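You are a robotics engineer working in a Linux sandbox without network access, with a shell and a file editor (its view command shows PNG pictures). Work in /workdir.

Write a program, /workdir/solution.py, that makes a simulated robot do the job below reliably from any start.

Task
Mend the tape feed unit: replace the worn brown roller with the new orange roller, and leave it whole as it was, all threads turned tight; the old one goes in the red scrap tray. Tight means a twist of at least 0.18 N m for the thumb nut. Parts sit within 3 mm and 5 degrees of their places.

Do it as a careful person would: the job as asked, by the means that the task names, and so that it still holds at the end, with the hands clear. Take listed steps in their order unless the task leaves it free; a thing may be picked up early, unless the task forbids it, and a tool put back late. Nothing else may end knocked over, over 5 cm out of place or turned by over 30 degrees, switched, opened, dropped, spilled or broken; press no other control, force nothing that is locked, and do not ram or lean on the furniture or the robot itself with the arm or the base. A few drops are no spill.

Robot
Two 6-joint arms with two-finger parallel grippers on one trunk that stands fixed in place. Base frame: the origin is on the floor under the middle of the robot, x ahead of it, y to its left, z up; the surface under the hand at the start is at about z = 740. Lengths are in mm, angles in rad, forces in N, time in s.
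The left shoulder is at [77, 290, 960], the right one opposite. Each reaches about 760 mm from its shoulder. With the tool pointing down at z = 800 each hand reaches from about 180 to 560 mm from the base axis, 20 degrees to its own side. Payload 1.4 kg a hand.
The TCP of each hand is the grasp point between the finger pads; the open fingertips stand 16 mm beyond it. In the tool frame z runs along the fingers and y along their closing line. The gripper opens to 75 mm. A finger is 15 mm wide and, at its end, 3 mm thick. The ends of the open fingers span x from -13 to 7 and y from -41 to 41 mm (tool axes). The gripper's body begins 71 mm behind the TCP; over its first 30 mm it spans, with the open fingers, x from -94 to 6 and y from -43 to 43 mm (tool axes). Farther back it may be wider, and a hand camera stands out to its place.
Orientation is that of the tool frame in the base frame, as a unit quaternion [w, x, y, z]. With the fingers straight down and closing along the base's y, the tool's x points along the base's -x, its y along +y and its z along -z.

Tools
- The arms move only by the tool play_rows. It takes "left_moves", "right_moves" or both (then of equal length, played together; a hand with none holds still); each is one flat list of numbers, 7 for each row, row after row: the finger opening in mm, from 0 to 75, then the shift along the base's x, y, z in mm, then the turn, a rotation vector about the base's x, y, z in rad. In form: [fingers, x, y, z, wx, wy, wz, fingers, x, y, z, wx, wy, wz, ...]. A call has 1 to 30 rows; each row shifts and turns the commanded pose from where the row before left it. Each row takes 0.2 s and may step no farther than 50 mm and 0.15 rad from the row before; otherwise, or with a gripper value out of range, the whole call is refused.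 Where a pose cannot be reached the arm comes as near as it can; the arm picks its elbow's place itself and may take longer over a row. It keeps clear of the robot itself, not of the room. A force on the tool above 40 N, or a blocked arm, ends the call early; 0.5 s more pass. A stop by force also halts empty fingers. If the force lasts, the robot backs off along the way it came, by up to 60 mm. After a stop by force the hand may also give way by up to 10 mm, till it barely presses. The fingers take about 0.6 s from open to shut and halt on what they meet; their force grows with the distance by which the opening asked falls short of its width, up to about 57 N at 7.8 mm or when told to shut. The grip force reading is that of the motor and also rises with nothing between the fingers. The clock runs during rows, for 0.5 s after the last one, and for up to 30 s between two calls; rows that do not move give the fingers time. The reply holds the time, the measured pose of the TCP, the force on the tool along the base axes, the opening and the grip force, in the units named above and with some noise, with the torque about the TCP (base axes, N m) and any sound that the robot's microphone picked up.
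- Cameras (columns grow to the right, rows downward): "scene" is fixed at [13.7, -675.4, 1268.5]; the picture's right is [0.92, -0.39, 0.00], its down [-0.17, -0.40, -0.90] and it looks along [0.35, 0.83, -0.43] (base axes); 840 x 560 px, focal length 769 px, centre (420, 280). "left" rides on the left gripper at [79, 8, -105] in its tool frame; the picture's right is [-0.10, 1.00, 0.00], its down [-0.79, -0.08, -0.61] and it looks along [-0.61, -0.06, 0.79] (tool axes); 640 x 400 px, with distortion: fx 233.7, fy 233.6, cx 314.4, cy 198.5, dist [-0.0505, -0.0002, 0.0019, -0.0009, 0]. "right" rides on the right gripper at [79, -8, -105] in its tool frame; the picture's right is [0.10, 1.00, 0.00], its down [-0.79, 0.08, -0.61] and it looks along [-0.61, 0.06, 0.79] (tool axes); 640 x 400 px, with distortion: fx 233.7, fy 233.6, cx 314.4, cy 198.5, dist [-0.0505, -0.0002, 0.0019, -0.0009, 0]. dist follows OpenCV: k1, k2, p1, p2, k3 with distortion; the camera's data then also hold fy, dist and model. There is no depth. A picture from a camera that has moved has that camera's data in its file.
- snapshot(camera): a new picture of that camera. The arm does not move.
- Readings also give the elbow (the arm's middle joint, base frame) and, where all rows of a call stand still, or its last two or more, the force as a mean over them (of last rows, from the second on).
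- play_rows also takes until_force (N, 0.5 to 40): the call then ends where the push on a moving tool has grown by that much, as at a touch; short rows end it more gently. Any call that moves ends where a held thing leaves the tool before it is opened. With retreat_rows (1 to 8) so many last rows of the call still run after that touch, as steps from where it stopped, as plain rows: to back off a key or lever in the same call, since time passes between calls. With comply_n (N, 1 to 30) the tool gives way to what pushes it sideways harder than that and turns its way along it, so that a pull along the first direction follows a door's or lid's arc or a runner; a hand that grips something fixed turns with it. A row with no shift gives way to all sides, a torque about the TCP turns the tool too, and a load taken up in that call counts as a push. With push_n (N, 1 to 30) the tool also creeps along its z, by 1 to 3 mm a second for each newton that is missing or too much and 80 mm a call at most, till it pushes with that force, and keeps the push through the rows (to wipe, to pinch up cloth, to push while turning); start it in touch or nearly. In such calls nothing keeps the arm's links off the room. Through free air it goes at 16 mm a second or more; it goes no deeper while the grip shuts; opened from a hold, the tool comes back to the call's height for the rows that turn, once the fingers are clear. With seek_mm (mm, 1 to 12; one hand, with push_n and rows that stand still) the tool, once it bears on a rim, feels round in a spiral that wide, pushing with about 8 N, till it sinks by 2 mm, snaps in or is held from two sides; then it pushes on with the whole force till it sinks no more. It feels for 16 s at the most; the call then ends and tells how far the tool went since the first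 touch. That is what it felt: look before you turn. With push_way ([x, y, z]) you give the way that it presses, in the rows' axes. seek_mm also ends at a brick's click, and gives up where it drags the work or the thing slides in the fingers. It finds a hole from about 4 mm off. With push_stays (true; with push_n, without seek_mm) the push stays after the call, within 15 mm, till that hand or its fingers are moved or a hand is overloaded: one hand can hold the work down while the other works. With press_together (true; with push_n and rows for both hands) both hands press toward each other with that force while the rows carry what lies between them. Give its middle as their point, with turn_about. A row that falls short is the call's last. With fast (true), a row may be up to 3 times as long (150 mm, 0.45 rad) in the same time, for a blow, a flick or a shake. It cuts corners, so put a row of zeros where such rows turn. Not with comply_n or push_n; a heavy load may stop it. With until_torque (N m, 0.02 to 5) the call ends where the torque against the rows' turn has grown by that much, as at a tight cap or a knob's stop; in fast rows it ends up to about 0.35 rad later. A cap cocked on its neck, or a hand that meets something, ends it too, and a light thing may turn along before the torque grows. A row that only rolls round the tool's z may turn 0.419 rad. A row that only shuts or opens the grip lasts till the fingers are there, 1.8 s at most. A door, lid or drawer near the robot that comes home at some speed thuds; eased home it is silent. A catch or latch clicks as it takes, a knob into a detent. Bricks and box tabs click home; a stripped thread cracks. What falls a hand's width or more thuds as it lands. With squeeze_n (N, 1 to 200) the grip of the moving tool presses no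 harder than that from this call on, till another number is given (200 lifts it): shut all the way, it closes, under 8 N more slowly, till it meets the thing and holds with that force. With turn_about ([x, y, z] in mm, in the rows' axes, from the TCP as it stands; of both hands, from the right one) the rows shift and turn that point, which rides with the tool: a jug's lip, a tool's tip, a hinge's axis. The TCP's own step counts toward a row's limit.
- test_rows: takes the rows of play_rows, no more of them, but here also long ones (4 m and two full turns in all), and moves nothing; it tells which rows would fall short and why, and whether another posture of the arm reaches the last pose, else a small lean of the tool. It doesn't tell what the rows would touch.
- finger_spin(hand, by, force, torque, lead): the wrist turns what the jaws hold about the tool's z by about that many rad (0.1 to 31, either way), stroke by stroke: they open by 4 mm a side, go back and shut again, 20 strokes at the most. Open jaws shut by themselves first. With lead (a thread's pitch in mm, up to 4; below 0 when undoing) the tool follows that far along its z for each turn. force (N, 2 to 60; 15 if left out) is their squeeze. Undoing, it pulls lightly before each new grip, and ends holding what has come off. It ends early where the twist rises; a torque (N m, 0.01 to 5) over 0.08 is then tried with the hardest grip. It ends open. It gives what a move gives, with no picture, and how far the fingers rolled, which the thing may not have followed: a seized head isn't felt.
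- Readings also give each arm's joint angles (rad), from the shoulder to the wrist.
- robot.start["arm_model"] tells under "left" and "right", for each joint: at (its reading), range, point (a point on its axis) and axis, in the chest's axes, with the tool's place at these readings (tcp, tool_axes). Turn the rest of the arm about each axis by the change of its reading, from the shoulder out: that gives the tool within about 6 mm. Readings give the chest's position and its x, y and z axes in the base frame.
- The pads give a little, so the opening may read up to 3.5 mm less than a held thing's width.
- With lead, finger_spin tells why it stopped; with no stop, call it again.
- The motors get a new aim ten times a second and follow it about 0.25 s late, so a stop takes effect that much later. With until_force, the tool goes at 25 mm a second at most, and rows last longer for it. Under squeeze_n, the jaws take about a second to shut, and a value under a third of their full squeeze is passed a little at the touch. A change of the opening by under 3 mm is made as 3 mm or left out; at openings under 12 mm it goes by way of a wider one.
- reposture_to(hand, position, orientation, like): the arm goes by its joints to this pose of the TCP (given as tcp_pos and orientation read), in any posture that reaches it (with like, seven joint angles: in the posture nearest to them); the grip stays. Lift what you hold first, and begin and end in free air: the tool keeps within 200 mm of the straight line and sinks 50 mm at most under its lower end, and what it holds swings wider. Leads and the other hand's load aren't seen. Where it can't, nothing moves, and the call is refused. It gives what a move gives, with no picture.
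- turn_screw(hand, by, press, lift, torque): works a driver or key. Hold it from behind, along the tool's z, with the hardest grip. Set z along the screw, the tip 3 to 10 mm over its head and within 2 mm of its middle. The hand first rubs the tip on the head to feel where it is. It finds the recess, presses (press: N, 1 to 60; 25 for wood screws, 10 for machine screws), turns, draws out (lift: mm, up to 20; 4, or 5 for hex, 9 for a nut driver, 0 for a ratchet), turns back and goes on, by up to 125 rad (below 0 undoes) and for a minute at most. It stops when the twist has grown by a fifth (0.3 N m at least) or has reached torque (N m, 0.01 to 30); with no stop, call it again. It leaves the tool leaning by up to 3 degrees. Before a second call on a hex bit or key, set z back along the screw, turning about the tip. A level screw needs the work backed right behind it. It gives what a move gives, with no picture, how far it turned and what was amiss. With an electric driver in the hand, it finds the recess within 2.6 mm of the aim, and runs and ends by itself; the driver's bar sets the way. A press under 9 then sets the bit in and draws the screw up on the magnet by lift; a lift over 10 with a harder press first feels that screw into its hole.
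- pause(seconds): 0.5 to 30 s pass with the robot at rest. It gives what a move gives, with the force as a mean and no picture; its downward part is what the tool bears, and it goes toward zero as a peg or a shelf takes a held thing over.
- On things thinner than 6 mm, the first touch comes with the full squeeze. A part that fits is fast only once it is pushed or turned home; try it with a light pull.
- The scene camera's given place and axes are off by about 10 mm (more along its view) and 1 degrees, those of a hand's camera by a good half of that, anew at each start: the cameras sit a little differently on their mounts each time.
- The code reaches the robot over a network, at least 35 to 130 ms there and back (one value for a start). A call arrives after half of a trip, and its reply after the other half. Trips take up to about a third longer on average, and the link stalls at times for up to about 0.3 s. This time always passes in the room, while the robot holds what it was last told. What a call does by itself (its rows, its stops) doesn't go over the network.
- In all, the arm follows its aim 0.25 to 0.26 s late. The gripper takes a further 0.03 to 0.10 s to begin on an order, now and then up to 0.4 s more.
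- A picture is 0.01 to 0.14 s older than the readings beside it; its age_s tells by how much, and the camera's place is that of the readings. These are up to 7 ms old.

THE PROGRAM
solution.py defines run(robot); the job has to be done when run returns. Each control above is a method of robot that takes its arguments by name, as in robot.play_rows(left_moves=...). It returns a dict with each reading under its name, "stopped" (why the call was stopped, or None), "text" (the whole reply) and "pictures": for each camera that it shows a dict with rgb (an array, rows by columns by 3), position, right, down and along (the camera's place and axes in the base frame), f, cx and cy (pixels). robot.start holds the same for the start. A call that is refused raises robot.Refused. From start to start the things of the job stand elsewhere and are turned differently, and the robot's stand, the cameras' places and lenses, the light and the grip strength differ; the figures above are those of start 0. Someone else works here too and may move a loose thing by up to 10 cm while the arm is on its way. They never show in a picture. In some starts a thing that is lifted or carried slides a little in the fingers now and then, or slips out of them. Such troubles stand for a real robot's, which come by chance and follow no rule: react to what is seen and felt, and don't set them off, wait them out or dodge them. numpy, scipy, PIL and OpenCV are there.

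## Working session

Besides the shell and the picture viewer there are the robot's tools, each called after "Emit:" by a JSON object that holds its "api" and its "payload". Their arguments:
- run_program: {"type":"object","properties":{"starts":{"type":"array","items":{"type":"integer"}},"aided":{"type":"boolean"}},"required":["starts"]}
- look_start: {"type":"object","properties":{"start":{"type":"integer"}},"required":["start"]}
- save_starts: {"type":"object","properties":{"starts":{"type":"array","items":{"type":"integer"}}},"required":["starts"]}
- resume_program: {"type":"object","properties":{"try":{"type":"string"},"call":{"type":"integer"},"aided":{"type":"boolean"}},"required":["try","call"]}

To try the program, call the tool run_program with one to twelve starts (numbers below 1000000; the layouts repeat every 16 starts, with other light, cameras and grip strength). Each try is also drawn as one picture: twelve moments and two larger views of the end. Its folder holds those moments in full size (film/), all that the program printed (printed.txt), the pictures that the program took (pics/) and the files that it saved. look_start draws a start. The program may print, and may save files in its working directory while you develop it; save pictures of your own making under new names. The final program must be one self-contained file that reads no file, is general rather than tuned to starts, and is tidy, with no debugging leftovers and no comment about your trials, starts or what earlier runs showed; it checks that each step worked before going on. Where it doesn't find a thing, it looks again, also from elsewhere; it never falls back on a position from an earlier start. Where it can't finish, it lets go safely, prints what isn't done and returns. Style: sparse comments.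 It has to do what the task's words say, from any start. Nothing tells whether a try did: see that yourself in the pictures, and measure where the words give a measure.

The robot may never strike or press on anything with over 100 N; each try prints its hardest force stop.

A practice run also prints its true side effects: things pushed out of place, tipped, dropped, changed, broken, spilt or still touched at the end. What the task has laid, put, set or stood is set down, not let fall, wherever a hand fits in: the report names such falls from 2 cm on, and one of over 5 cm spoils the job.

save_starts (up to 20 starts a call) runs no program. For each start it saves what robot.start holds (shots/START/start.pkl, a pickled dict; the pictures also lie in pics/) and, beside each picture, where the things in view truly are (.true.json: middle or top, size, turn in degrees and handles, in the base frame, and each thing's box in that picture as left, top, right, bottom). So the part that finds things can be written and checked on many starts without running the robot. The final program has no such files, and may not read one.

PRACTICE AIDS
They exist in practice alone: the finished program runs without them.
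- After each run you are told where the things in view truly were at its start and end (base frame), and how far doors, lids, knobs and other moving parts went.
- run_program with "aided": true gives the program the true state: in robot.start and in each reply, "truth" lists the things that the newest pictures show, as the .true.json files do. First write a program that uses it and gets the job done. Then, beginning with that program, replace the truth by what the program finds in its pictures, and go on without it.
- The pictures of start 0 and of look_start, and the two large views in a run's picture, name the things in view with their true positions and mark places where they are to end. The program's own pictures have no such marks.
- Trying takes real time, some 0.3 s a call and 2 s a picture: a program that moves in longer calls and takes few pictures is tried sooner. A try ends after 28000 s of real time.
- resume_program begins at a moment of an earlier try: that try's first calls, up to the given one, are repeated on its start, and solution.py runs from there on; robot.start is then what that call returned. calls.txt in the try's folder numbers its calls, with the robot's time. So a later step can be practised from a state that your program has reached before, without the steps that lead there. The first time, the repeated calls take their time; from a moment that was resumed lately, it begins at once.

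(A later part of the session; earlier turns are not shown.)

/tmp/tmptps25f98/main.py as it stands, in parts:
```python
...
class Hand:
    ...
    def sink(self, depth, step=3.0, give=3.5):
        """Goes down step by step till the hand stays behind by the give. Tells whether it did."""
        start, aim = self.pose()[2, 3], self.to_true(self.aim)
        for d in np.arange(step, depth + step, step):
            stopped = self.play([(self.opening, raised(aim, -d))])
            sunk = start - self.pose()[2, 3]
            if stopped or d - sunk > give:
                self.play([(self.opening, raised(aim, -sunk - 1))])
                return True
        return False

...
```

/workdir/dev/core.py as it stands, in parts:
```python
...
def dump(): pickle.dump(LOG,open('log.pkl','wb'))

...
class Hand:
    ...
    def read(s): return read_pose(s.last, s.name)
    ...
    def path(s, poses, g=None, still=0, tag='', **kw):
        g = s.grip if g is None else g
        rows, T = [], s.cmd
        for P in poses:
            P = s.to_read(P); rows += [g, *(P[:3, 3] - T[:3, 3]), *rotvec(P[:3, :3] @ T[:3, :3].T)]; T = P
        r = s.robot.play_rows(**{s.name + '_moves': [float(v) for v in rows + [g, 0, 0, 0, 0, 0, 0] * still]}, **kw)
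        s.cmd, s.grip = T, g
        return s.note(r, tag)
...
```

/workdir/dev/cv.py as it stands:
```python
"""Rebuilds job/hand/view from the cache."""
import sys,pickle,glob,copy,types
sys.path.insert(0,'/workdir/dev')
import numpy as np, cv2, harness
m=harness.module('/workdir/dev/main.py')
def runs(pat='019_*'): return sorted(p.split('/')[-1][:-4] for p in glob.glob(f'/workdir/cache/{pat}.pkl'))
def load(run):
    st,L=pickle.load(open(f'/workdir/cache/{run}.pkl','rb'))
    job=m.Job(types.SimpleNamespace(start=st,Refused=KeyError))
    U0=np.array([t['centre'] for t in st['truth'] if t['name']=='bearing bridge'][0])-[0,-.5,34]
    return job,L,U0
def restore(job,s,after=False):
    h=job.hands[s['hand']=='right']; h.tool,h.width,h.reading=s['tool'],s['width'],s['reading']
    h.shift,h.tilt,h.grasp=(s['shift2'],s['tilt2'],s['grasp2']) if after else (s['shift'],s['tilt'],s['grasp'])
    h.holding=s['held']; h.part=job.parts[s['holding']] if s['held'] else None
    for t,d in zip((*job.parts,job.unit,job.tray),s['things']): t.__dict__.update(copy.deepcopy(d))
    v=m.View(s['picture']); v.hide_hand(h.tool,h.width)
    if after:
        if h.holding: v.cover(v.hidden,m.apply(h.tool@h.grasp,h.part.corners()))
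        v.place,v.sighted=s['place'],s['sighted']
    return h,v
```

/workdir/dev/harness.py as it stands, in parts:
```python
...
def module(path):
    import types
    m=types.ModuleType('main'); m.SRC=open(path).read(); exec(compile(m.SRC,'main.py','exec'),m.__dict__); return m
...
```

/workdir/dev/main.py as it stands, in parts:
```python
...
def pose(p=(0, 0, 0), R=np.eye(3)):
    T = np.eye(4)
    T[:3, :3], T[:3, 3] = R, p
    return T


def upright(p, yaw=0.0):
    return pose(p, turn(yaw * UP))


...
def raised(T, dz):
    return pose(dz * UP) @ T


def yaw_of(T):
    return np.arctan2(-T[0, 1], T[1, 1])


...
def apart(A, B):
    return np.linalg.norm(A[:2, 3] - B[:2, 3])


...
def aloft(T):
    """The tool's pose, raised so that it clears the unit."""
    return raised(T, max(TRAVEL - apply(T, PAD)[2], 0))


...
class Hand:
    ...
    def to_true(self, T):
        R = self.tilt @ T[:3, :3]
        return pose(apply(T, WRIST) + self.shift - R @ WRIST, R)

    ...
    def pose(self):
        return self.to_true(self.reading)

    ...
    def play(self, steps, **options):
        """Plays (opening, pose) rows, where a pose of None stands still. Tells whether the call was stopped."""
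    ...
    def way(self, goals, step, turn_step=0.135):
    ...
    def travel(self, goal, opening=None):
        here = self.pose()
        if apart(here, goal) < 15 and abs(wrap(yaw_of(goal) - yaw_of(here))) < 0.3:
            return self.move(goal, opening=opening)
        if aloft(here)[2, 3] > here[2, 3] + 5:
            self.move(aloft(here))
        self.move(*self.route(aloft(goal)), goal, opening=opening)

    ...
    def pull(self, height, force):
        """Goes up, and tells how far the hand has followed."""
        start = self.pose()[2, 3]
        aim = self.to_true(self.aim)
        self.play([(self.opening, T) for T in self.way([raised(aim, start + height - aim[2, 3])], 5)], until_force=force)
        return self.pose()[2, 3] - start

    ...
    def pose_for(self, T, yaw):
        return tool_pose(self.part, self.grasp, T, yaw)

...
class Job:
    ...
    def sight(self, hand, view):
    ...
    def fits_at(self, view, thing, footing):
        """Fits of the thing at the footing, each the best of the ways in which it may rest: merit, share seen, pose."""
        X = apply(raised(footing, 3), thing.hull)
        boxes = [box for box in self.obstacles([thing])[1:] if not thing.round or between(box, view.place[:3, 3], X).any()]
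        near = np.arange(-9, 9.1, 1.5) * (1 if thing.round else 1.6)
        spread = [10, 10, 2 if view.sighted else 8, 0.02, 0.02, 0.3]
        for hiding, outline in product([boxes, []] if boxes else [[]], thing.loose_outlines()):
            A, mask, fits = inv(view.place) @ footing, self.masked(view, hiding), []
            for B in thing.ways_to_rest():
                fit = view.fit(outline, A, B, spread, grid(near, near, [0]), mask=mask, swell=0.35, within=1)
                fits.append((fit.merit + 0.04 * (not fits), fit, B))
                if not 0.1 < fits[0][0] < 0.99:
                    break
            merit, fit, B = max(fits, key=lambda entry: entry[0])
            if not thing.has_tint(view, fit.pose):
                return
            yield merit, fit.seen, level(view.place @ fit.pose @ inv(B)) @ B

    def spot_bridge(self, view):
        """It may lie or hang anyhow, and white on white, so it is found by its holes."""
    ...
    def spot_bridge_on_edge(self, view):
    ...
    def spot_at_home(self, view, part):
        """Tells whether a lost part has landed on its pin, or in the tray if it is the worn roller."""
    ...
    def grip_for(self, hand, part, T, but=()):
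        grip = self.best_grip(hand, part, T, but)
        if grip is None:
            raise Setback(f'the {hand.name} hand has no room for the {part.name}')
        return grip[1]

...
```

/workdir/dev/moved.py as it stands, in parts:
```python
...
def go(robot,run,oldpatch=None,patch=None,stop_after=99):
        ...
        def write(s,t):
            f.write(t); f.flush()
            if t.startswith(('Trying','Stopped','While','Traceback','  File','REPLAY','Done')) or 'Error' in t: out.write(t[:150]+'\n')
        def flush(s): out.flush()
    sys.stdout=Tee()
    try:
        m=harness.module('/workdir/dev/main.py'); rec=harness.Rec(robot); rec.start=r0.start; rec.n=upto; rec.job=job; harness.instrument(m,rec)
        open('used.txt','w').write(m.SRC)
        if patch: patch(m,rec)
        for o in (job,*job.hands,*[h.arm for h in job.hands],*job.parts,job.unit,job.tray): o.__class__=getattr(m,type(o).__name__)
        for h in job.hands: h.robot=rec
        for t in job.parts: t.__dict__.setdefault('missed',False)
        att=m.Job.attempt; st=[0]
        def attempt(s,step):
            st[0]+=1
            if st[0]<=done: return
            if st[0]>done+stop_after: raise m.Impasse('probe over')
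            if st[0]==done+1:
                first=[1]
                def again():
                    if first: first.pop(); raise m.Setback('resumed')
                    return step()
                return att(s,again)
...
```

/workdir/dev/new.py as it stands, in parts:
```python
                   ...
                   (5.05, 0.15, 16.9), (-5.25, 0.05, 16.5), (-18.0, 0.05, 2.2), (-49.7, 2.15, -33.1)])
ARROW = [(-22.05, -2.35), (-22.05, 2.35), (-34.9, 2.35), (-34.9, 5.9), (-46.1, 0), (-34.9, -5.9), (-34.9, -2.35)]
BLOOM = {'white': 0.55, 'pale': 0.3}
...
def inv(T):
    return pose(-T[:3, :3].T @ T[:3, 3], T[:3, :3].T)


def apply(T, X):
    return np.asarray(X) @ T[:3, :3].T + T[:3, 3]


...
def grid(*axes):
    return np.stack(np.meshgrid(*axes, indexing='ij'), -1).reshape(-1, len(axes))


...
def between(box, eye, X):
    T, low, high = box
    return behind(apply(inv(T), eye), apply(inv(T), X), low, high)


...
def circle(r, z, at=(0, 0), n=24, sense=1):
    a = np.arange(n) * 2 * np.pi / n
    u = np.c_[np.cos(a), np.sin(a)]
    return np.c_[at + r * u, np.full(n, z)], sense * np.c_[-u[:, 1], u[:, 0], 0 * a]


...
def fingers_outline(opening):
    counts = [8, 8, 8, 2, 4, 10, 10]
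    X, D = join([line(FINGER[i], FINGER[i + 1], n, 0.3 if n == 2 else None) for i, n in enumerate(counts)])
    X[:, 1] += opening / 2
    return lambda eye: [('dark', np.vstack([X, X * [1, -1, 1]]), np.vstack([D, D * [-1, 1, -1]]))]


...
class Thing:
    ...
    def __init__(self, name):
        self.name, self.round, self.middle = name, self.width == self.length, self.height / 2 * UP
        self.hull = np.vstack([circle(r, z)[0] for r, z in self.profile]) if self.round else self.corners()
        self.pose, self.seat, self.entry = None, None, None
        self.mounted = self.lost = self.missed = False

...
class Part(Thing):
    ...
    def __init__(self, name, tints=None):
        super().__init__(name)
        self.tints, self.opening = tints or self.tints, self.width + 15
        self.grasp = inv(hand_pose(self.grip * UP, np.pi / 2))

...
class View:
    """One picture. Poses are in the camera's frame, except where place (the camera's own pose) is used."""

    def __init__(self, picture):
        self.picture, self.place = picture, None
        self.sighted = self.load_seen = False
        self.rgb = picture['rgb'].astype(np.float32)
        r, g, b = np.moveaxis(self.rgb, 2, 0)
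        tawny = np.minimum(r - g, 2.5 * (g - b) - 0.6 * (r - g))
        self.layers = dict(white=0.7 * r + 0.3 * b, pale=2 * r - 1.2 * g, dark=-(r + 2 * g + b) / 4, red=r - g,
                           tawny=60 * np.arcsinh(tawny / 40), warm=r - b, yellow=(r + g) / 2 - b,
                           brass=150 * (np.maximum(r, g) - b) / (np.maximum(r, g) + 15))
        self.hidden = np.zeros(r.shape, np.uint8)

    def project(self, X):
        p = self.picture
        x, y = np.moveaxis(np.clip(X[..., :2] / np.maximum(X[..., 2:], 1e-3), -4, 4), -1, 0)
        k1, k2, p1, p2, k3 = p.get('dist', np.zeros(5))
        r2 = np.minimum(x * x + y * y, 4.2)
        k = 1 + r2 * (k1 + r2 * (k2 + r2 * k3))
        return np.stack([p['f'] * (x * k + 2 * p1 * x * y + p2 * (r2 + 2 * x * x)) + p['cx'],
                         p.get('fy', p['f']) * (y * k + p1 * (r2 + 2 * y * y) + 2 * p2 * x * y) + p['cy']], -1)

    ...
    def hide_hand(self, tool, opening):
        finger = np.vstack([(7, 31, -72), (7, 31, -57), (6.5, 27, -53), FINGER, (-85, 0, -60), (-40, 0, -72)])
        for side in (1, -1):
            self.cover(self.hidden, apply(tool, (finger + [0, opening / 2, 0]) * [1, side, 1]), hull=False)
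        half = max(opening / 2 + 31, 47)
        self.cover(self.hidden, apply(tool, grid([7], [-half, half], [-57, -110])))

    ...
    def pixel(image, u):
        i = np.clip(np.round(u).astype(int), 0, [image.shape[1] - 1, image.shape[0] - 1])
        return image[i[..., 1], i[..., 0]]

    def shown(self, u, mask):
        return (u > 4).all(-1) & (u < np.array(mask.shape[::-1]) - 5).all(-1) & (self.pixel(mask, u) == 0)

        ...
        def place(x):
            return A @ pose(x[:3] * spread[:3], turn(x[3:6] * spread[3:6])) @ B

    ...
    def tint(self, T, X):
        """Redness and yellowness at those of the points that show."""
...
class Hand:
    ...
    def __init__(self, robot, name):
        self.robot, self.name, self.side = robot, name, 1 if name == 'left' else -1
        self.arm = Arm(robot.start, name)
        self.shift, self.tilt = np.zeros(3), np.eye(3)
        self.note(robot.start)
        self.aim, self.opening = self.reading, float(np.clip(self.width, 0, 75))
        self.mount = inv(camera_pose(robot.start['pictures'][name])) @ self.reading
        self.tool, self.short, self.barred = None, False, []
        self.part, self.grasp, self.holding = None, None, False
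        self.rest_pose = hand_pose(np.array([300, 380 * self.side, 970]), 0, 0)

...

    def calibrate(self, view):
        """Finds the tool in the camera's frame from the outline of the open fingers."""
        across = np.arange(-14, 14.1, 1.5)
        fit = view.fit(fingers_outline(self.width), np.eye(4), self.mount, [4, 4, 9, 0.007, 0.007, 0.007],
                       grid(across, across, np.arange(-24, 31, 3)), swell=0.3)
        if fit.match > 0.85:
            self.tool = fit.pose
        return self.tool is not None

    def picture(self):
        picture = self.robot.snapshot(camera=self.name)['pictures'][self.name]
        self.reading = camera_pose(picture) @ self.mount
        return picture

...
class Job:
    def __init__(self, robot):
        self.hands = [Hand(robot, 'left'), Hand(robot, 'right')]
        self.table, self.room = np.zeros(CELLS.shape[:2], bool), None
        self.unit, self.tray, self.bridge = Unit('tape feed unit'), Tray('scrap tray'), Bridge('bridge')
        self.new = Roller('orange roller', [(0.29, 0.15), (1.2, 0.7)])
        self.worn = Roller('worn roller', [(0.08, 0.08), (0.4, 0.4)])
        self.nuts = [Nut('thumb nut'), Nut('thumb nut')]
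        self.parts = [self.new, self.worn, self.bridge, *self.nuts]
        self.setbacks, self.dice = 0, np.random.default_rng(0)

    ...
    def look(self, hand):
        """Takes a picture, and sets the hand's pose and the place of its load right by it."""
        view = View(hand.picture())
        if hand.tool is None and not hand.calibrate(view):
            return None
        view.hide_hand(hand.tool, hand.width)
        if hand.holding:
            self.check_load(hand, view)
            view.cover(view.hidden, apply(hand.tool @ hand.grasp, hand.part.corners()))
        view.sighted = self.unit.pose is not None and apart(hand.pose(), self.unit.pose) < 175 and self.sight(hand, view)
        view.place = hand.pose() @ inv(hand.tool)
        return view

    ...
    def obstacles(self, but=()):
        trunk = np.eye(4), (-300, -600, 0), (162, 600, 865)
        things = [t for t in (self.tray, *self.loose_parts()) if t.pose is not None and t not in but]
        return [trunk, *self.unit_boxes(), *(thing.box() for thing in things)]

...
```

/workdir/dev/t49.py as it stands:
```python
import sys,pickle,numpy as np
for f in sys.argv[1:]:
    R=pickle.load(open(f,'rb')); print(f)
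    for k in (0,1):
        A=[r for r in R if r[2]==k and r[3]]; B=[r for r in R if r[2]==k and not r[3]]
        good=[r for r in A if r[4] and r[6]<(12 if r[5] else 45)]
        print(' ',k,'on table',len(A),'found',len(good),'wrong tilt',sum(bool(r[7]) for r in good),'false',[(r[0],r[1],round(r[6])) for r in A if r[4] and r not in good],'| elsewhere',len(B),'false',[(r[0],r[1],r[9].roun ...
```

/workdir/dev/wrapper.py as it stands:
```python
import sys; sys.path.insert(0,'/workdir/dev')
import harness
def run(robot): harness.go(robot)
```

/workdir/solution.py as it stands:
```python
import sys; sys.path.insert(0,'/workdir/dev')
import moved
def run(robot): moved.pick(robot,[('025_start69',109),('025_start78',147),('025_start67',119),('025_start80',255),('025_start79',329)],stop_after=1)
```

View /workdir/view/b.png

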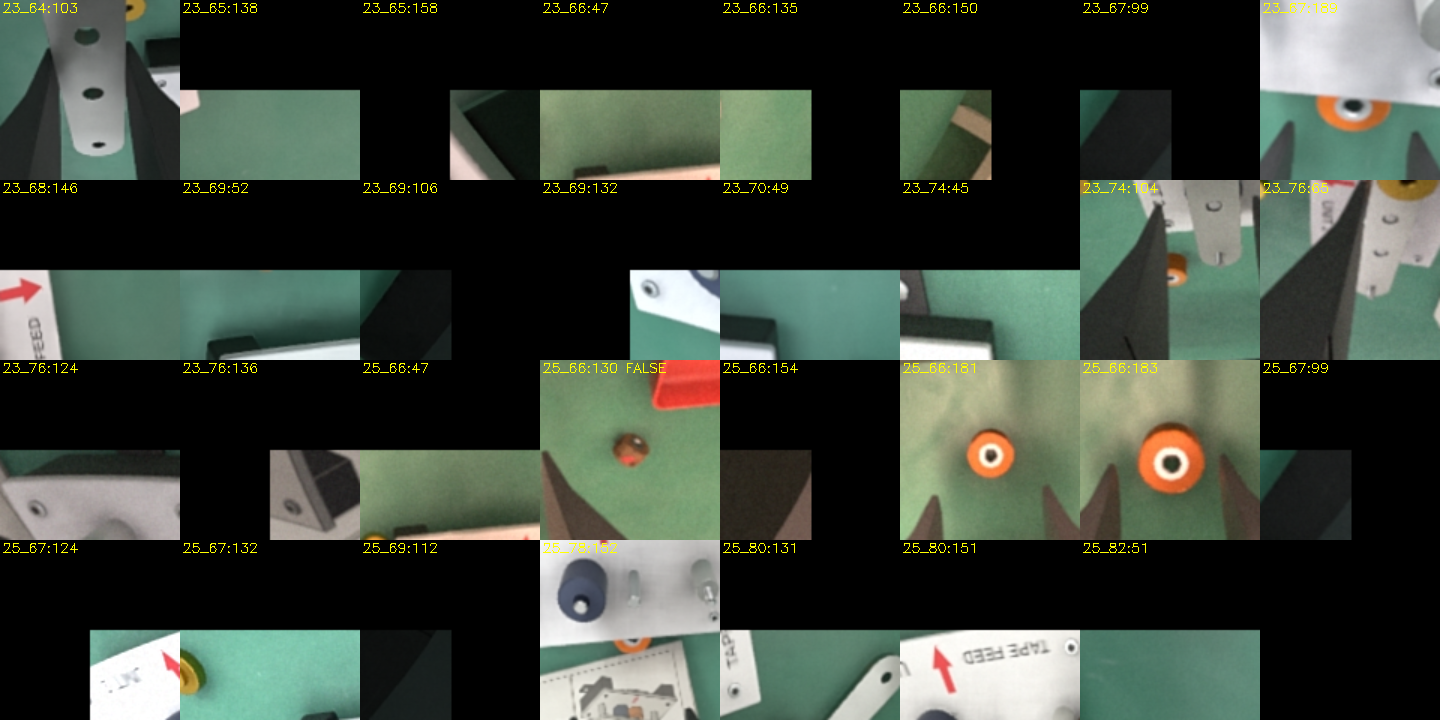

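View /workdir/view/a.png

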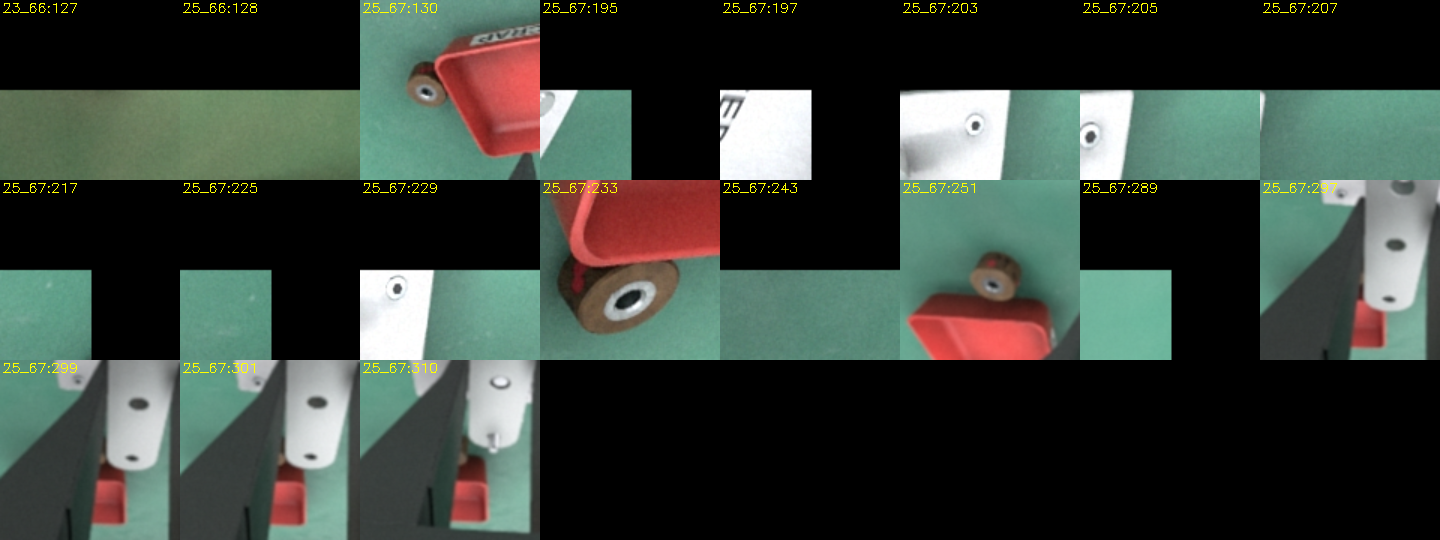

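```bash
cd /workdir/dev; cp new.py main.py; cat > t51.py <<'EOF'
import sys; sys.path.insert(0,'/workdir/dev')
from cv import *
np.set_printoptions(precision=2,suppress=True,linewidth=200)
rows=[]
for run in runs('0[12][9235]_*'):
    job,L,U0=load(run); acc={}
    for s in L[:30]:
        h,v=restore(job,s,True)
        if job.unit.pose is None: continue
        inner=cv2.erode(v.hidden,np.ones((15,15)))>0 if not h.holding else None
        if inner is None: continue
        f=v.rgb[inner].mean(0)
        def at(X):
            u=v.project(m.apply(m.inv(v.place)@job.unit.pose,X)); u=u[v.shown(u,v.hidden)]
            return np.median(v.pixel(v.rgb,u),0) if len(u)>10 else np.full(3,np.nan)
        first=h.name not in acc
        acc.setdefault(h.name,[]).append([f,at(m.grid([-42,-30,30,42],np.arange(-60,61,10),[0])) if v.sighted else np.full(3,np.nan),at(m.grid([-150,-120,-90],np.arange(-150,151,20),[-40]))])
    for k,a in acc.items():
        a=np.array(a); q=a/a[...,1:2]; rows.append((run,k,q[0,0],np.nanmedian(q,0),np.nanstd(q[:,0],0),np.nanmedian(a[...,1],0)))
pickle.dump(rows,open('/tmp/wb.pkl','wb'))
F0=np.array([r[2] for r in rows])[:,[0,2]]; Q=np.array([r[3] for r in rows])[:,:,[0,2]]
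q=[0,5,25,50,75,95,100]
for n,x in(('finger',Q[:,0]),('finger first/median',F0/Q[:,0]),('plate',Q[:,1]),('table',Q[:,2]),('plate/finger',Q[:,1]/Q[:,0]),('table/finger',Q[:,2]/Q[:,0]),('table/finger0',Q[:,2]/F0),('table/plate',Q[:,2]/Q[:,1])):
    print(n.ljust(20),'r',np.nanpercentile(x[:,0],q),'b',np.nanpercentile(x[:,1],q))
print('sd in run',np.median([r[4] for r in rows],0),'levels',np.nanpercentile([r[5] for r in rows],[0,50,100],axis=0))
EOF
timeout 560 python t51.py 2>&1 | grep -v Warn
```

```text
  a=np.array(a); q=a/a[...,1:2]; rows.append((run,k,q[0,0],np.nanmedian(q,0),np.nanstd(q[:,0],0),np.nanmedian(a[...,1],0)))
finger               r [0.9  0.92 0.96 0.98 1.01 1.07 1.16] b [0.84 0.9  0.93 0.94 0.97 1.   1.03]
finger first/median  r [0.95 0.99 1.   1.01 1.02 1.03 1.04] b [0.99 1.   1.01 1.01 1.02 1.02 1.03]
plate                r [0.95 0.96 1.   1.02 1.05 1.1  1.21] b [0.86 0.94 0.96 0.98 1.   1.03 1.04]
table                r [0.61 0.63 0.66 0.68 0.7  0.74 0.86] b [0.75 0.81 0.83 0.84 0.86 0.9  0.95]
plate/finger         r [0.98 1.01 1.03 1.04 1.05 1.06 1.08] b [1.01 1.02 1.03 1.04 1.04 1.06 1.08]
table/finger         r [0.65 0.66 0.68 0.7  0.71 0.73 0.74] b [0.86 0.88 0.89 0.89 0.9  0.91 0.92]
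table/finger0        r [0.62 0.65 0.67 0.69 0.7  0.72 0.78] b [0.85 0.86 0.88 0.89 0.89 0.9  0.92]
table/plate          r [0.62 0.64 0.65 0.67 0.68 0.7  0.72] b [0.81 0.84 0.86 0.86 0.87 0.88 0.9 ]
sd in run [0.01 0.   0.01] levels [[ 59.56 137.   106.5 ]
 [ 80.68 191.5  137.75]
 [125.79 254.5  175.5 ]]
```

```bash
cd /workdir/dev; python - <<'EOF'
s=open('main.py').read()
old=s[s.index("    def __init__(self, picture):\n        self.picture, self.place"):s.index("    def project(self, X):")]
new='''    def __init__(self, picture, gains=(1, 1, 1)):
        self.picture, self.place = picture, None
        self.sighted = self.load_seen = False
        r, g, b = np.moveaxis(picture['rgb'].astype(np.float32), 2, 0)
        self.layers = dict(white=0.7 * r + 0.3 * b, pale=2 * r - 1.2 * g, dark=-(r + 2 * g + b) / 4, red=r - g,
                           warm=r - b, yellow=(r + g) / 2 - b,
                           brass=150 * (np.maximum(r, g) - b) / (np.maximum(r, g) + 15))
        self.rgb = np.minimum(picture['rgb'] * gains, 255 * min(gains)).astype(np.float32)
        r, g, b = np.moveaxis(self.rgb, 2, 0)
        self.layers['tawny'] = 60 * np.arcsinh(np.minimum(r - g, 2.5 * (g - b) - 0.6 * (r - g)) / 40)
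        self.hidden = np.zeros(r.shape, np.uint8)

'''
s=s.replace(old,new)
old=s[s.index("    def calibrate(self, view):"):s.index("    def picture(self):")]
new='''    def calibrate(self, view):
        """Finds the tool in the camera's frame from the open fingers, and the colour cast from their grey."""
        across = np.arange(-14, 14.1, 1.5)
        fit = view.fit(fingers_outline(self.width), np.eye(4), self.mount, [4, 4, 9, 0.007, 0.007, 0.007],
                       grid(across, across, np.arange(-24, 31, 3)), swell=0.3)
        if fit.match > 0.85:
            view.hide_hand(fit.pose, self.width)
            cast = view.rgb[cv2.erode(view.hidden, np.ones((15, 15))) > 0].mean(0) / FINGER_GREY
            self.tool, self.gains = fit.pose, cast[1] / cast
        return self.tool is not None

'''
s=s.replace(old,new)
s=s.replace("self.tool, self.short, self.barred = None, False, []","self.tool, self.gains, self.short, self.barred = None, None, False, []")
s=s.replace("""        view = View(hand.picture())
        if hand.tool is None and not hand.calibrate(view):
            return None
""","""        picture = hand.picture()
        if hand.tool is None and not hand.calibrate(View(picture)):
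            return None
        view = View(picture, hand.gains)
""")
s=s.replace("ARROW = [","FINGER_GREY = (0.99, 1.0, 0.95)\nARROW = [",1)
open('new.py','w').write(s)
c=open('cv.py').read()
c=c.replace("    return job,L,U0\n","""    for h in job.hands:
        s=[s for s in L if s['hand']==h.name][0]; v=m.View(s['picture']); v.hide_hand(s['tool'],s['width'])
        cast=v.rgb[cv2.erode(v.hidden,np.ones((15,15)))>0].mean(0)/(.99,1,.95); h.gains=cast[1]/cast
    return job,L,U0
""").replace("v=m.View(s['picture']); v.hide_hand(h.tool,h.width)","v=m.View(s['picture'],*[h.gains]*hasattr(m,'FINGER_GREY')); v.hide_hand(h.tool,h.width)")
open('cv.py','w').write(c)
EOF
cat > t52.py <<'EOF'
"""tints at accepted poses, with and without balance"""
import sys; sys.path.insert(0,'/workdir/dev')
import cv,harness,pickle,numpy as np
np.set_printoptions(precision=2,suppress=True,linewidth=200)
cv.m=m=harness.module('new.py')
N=['orange roller','worn brown roller','bearing bridge','thumb nut','thumb nut']; D={}
for run in cv.runs('0[12][9235]_*'):
    job,L,U0=cv.load(run)
    for s in L:
        if not s['sighted'] or not s['truth']: continue
        h,v=cv.restore(job,s,True); v0=m.View(s['picture']); v0.hidden=v.hidden
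        for k,p in enumerate(job.parts):
            if h.holding and h.part is p or p.pose is None or p.lost: continue
            c=m.apply(m.inv(job.unit.pose)@p.pose,p.middle)
            if not any(np.linalg.norm(np.array(t['centre'])-U0-c)<4 for t in s['truth'] if t['name']==N[k]): continue
            X=m.apply(p.pose,p.hull); eye=v.place[:3,3]
            if np.linalg.norm(X.mean(0)-eye)>260 or any(m.between(b,eye,X).mean()>.15 for b in job.obstacles([p]) if b[0] is not p.pose and not (p.mounted and b[0] is job.unit.pose)): continue
            t=[w.tint(m.inv(v.place)@p.pose,m.circle(*p.tint_ring)[0]) for w in (v0,v)]
            if np.isfinite(t).all(): D.setdefault((N[k],p.mounted),[]).append(np.ravel(t))
q=[0,1,5,50,95,99,100]
for k,a in D.items():
    a=np.array(a); print(k,len(a))
    print('   red',np.percentile(a[:,0],q),'->',np.percentile(a[:,2],q)); print('   yel',np.percentile(a[:,1],q),'->',np.percentile(a[:,3],q))
EOF
(timeout 575 python t48.py new.py /tmp/o3.pkl '02[35]*' & timeout 575 python t52.py; wait); python t49.py /tmp/o3.pkl
```

```text
('thumb nut', True) 394
   red [-0.2   0.03  0.07  0.18  0.25  0.33  0.37] -> [-0.21  0.02  0.07  0.17  0.21  0.25  0.28]
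   yel [0.29 0.36 0.42 0.5  0.58 0.63 0.88] -> [0.28 0.37 0.41 0.51 0.59 0.63 0.89]
('bearing bridge', True) 599
   red [-0.35 -0.07 -0.05  0.    0.07  0.2   0.23] -> [-0.4  -0.03 -0.02 -0.    0.01  0.09  0.1 ]
   yel [-0.04 -0.03 -0.01  0.04  0.09  0.16  0.24] -> [-0.01  0.    0.    0.05  0.07  0.09  0.23]
('worn brown roller', True) 127
   red [0.12 0.15 0.17 0.2  0.33 0.36 0.36] -> [0.14 0.16 0.18 0.21 0.27 0.29 0.29]
   yel [0.13 0.13 0.15 0.19 0.24 0.26 0.27] -> [0.14 0.14 0.16 0.2  0.24 0.25 0.26]
('bearing bridge', False) 56
   red [-0.05 -0.05 -0.03 -0.    0.03  0.04  0.04] -> [-0.04 -0.03 -0.03 -0.    0.01  0.01  0.01]
   yel [-0.04 -0.04 -0.01  0.03  0.06  0.07  0.07] -> [-0.01 -0.    0.    0.04  0.06  0.06  0.06]
('orange roller', True) 103
   red [-0.13 -0.08  0.08  0.49  0.6   0.67  0.71] -> [-0.13 -0.08  0.01  0.48  0.59  0.6   0.6 ]
   yel [0.02 0.05 0.13 0.31 0.39 0.41 0.42] -> [0.04 0.04 0.07 0.32 0.39 0.42 0.42]
('thumb nut', False) 884
   red [-0.6  -0.46 -0.36  0.13  0.24  0.35  0.44] -> [-0.58 -0.45 -0.36  0.12  0.21  0.24  0.31]
   yel [0.27 0.43 0.47 0.54 0.86 0.93 1.04] -> [0.3  0.45 0.48 0.54 0.87 0.96 1.03]
('orange roller', False) 178
   red [0.06 0.34 0.43 0.51 0.65 0.75 0.75] -> [0.03 0.33 0.42 0.5  0.59 0.61 0.62]
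   yel [0.14 0.21 0.25 0.31 0.38 0.41 0.43] -> [0.13 0.22 0.25 0.31 0.39 0.43 0.44]
('worn brown roller', False) 7
   red [0.18 0.18 0.18 0.24 0.28 0.29 0.29] -> [0.19 0.19 0.19 0.21 0.23 0.24 0.24]
   yel [0.18 0.18 0.19 0.21 0.23 0.23 0.24] -> [0.19 0.19 0.19 0.2  0.23 0.23 0.23]
/tmp/o3.pkl
  0 on table 83 found 54 wrong tilt 0 false [] | elsewhere 27 false [] t 0.56
  1 on table 76 found 56 wrong tilt 0 false [] | elsewhere 40 false [] t 0.75
```

```bash
cd /workdir/dev; cp new.py main.py; sed -i "s/\[(0.29, 0.15), (1.2, 0.7)\]/[(0.31, 0.15), (1.2, 0.7)]/; s/\[(0.08, 0.08), (0.4, 0.4)\]/[(0.08, 0.08), (0.36, 0.4)]/" main.py; awk 'length>120{print NR": "$0}' main.py; python -m pyflakes main.py 2>&1 | head; grep -n "#" main.py
```

```text
747:         self.play([(self.opening, T) for T in self.way([raised(aim, start + height - aim[2, 3])], 5)], until_force=force)
823:         view.sighted = self.unit.pose is not None and apart(hand.pose(), self.unit.pose) < 175 and self.sight(hand, view)
831:             again = view.fit(self.unit.outline, A, B, [10, 10, 10, 0.06, 0.06, 0.06], grid(across, across, [-10, 0, 10]),
928:         boxes = [box for box in self.obstacles([thing])[1:] if not thing.round or between(box, view.place[:3, 3], X).any()]
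966:             fit = view.fit(rail.outline, inv(view.place) @ raised(T, -rail.height), np.eye(4), [5, 0.1, 2, 0.01, 0.01, 0.1],
976:             return self.spot_bridge(view) or self.spot_bridge_on_edge(view) or thing.lost and self.spot_at_home(view, thing)
982:             for merit, seen, T in self.fits_at(view, thing, upright((x, y, z), 0 if thing.round else yaw_of(thing.pose))):
1020:             for dx, dy, yaw in [(0, 0, 0), (30, 0, 1.7), (30, 0, -1.7), (-60, 130, 0), (-60, -130, 0), (60, 0, 1.7), (60, 0, -1.7)]:
1270:         """Where the fingers have no room round a part, their shut tips draw it into the open. That also lays a bridge flat."""
1363:         """Done when the part lies no higher than the floor: a nut that fell on the plate waits till the bridge is off."""
1399:         hand.travel(aloft(hand.pose_for(self.worn.seat, self.grip_for(hand, self.worn, self.worn.seat))), self.worn.opening)
python3.13: No module named pyflakes
39:# Geometry
139:# Outlines: for an eye in the thing's frame, a list of (colour layer, points, directions)
198:# Things
369:# Vision
522:        fair &= np.linalg.norm(middle[:, :2] - near[:2, 3], axis=1) < 240  # the leaflet shows a bridge too
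561:# The robot
792:# The job
811:    # Seeing
876:        yaw = yaw if abs(yaw) > 0.12 else 0.0  # a smaller turn is within the error of the readings
1080:    # Planning
1185:    # Picking and placing
1360:    # The steps
1384:            end = low if stroke == 0 and lift > 4 else high  # it may already be loose
```

```bash
cd /workdir/dev; python - <<'EOF'
s=open('main.py').read()
def rep(a,b):
    global s
    assert s.count(a)==1,(s.count(a),a)
    s=s.replace(a,b)
rep("""        start = self.pose()[2, 3]
        aim = self.to_true(self.aim)
        self.play([(self.opening, T) for T in self.way([raised(aim, start + height - aim[2, 3])], 5)], until_force=force)
""","""        start, aim = self.pose()[2, 3], self.to_true(self.aim)
        goal = raised(aim, start + height - aim[2, 3])
        self.play([(self.opening, T) for T in self.way([goal], 5)], until_force=force)
""")
rep("""        view.sighted = self.unit.pose is not None and apart(hand.pose(), self.unit.pose) < 175 and self.sight(hand, view)
""","""        if self.unit.pose is not None and apart(hand.pose(), self.unit.pose) < 175:
            view.sighted = self.sight(hand, view)
""")
rep("""            again = view.fit(self.unit.outline, A, B, [10, 10, 10, 0.06, 0.06, 0.06], grid(across, across, [-10, 0, 10]),
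                             (10, 10, 8, 5, 3, 2, 2), swell=0.3)
""","""            again = view.fit(self.unit.outline, A, B, [10, 10, 10, 0.06, 0.06, 0.06],
                             grid(across, across, [-10, 0, 10]), (10, 10, 8, 5, 3, 2, 2), swell=0.3)
""")
rep("""        X = apply(raised(footing, 3), thing.hull)
        boxes = [box for box in self.obstacles([thing])[1:] if not thing.round or between(box, view.place[:3, 3], X).any()]
""","""        X, eye = apply(raised(footing, 3), thing.hull), view.place[:3, 3]
        boxes = [box for box in self.obstacles([thing])[1:] if not thing.round or between(box, eye, X).any()]
""")
rep("""            fit = view.fit(rail.outline, inv(view.place) @ raised(T, -rail.height), np.eye(4), [5, 0.1, 2, 0.01, 0.01, 0.1],
                           across, swell=0.5, within=1)
""","""            fit = view.fit(rail.outline, inv(view.place) @ raised(T, -rail.height), np.eye(4),
                           [5, 0.1, 2, 0.01, 0.01, 0.1], across, swell=0.5, within=1)
""")
rep("""            return self.spot_bridge(view) or self.spot_bridge_on_edge(view) or thing.lost and self.spot_at_home(view, thing)
""","""            return (self.spot_bridge(view) or self.spot_bridge_on_edge(view)
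                    or thing.lost and self.spot_at_home(view, thing))
""")
rep("""            for merit, seen, T in self.fits_at(view, thing, upright((x, y, z), 0 if thing.round else yaw_of(thing.pose))):
""","""            footing = upright((x, y, z), 0 if thing.round else yaw_of(thing.pose))
            for merit, seen, T in self.fits_at(view, thing, footing):
""")
rep("""            for dx, dy, yaw in [(0, 0, 0), (30, 0, 1.7), (30, 0, -1.7), (-60, 130, 0), (-60, -130, 0), (60, 0, 1.7), (60, 0, -1.7)]:
""","""            for dx, dy, yaw in [(0, 0, 0), (30, 0, 1.7), (30, 0, -1.7), (-60, 130, 0), (-60, -130, 0),
                                (60, 0, 1.7), (60, 0, -1.7)]:
""")
rep('''"""Where the fingers have no room round a part, their shut tips draw it into the open. That also lays a bridge flat."""''','''"""The shut fingertips draw a hemmed-in part into the open, or lay the bridge flat."""''')
rep('''"""Done when the part lies no higher than the floor: a nut that fell on the plate waits till the bridge is off."""''','''"""Done when the part lies at the floor's height: a nut that fell on the plate waits till the bridge is off."""''')
rep("""        hand.travel(aloft(hand.pose_for(self.worn.seat, self.grip_for(hand, self.worn, self.worn.seat))), self.worn.opening)
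""","""        yaw = self.grip_for(hand, self.worn, self.worn.seat)
        hand.travel(aloft(hand.pose_for(self.worn.seat, yaw)), self.worn.opening)
""")
open('main.py','w').write(s)
EOF
awk 'length>120{print NR": "$0}' main.py; python -c "import ast;ast.parse(open('main.py').read())"; cp wrapper.py ../solution.py; cp main.py main_034.py
```

```text
(no output)
```

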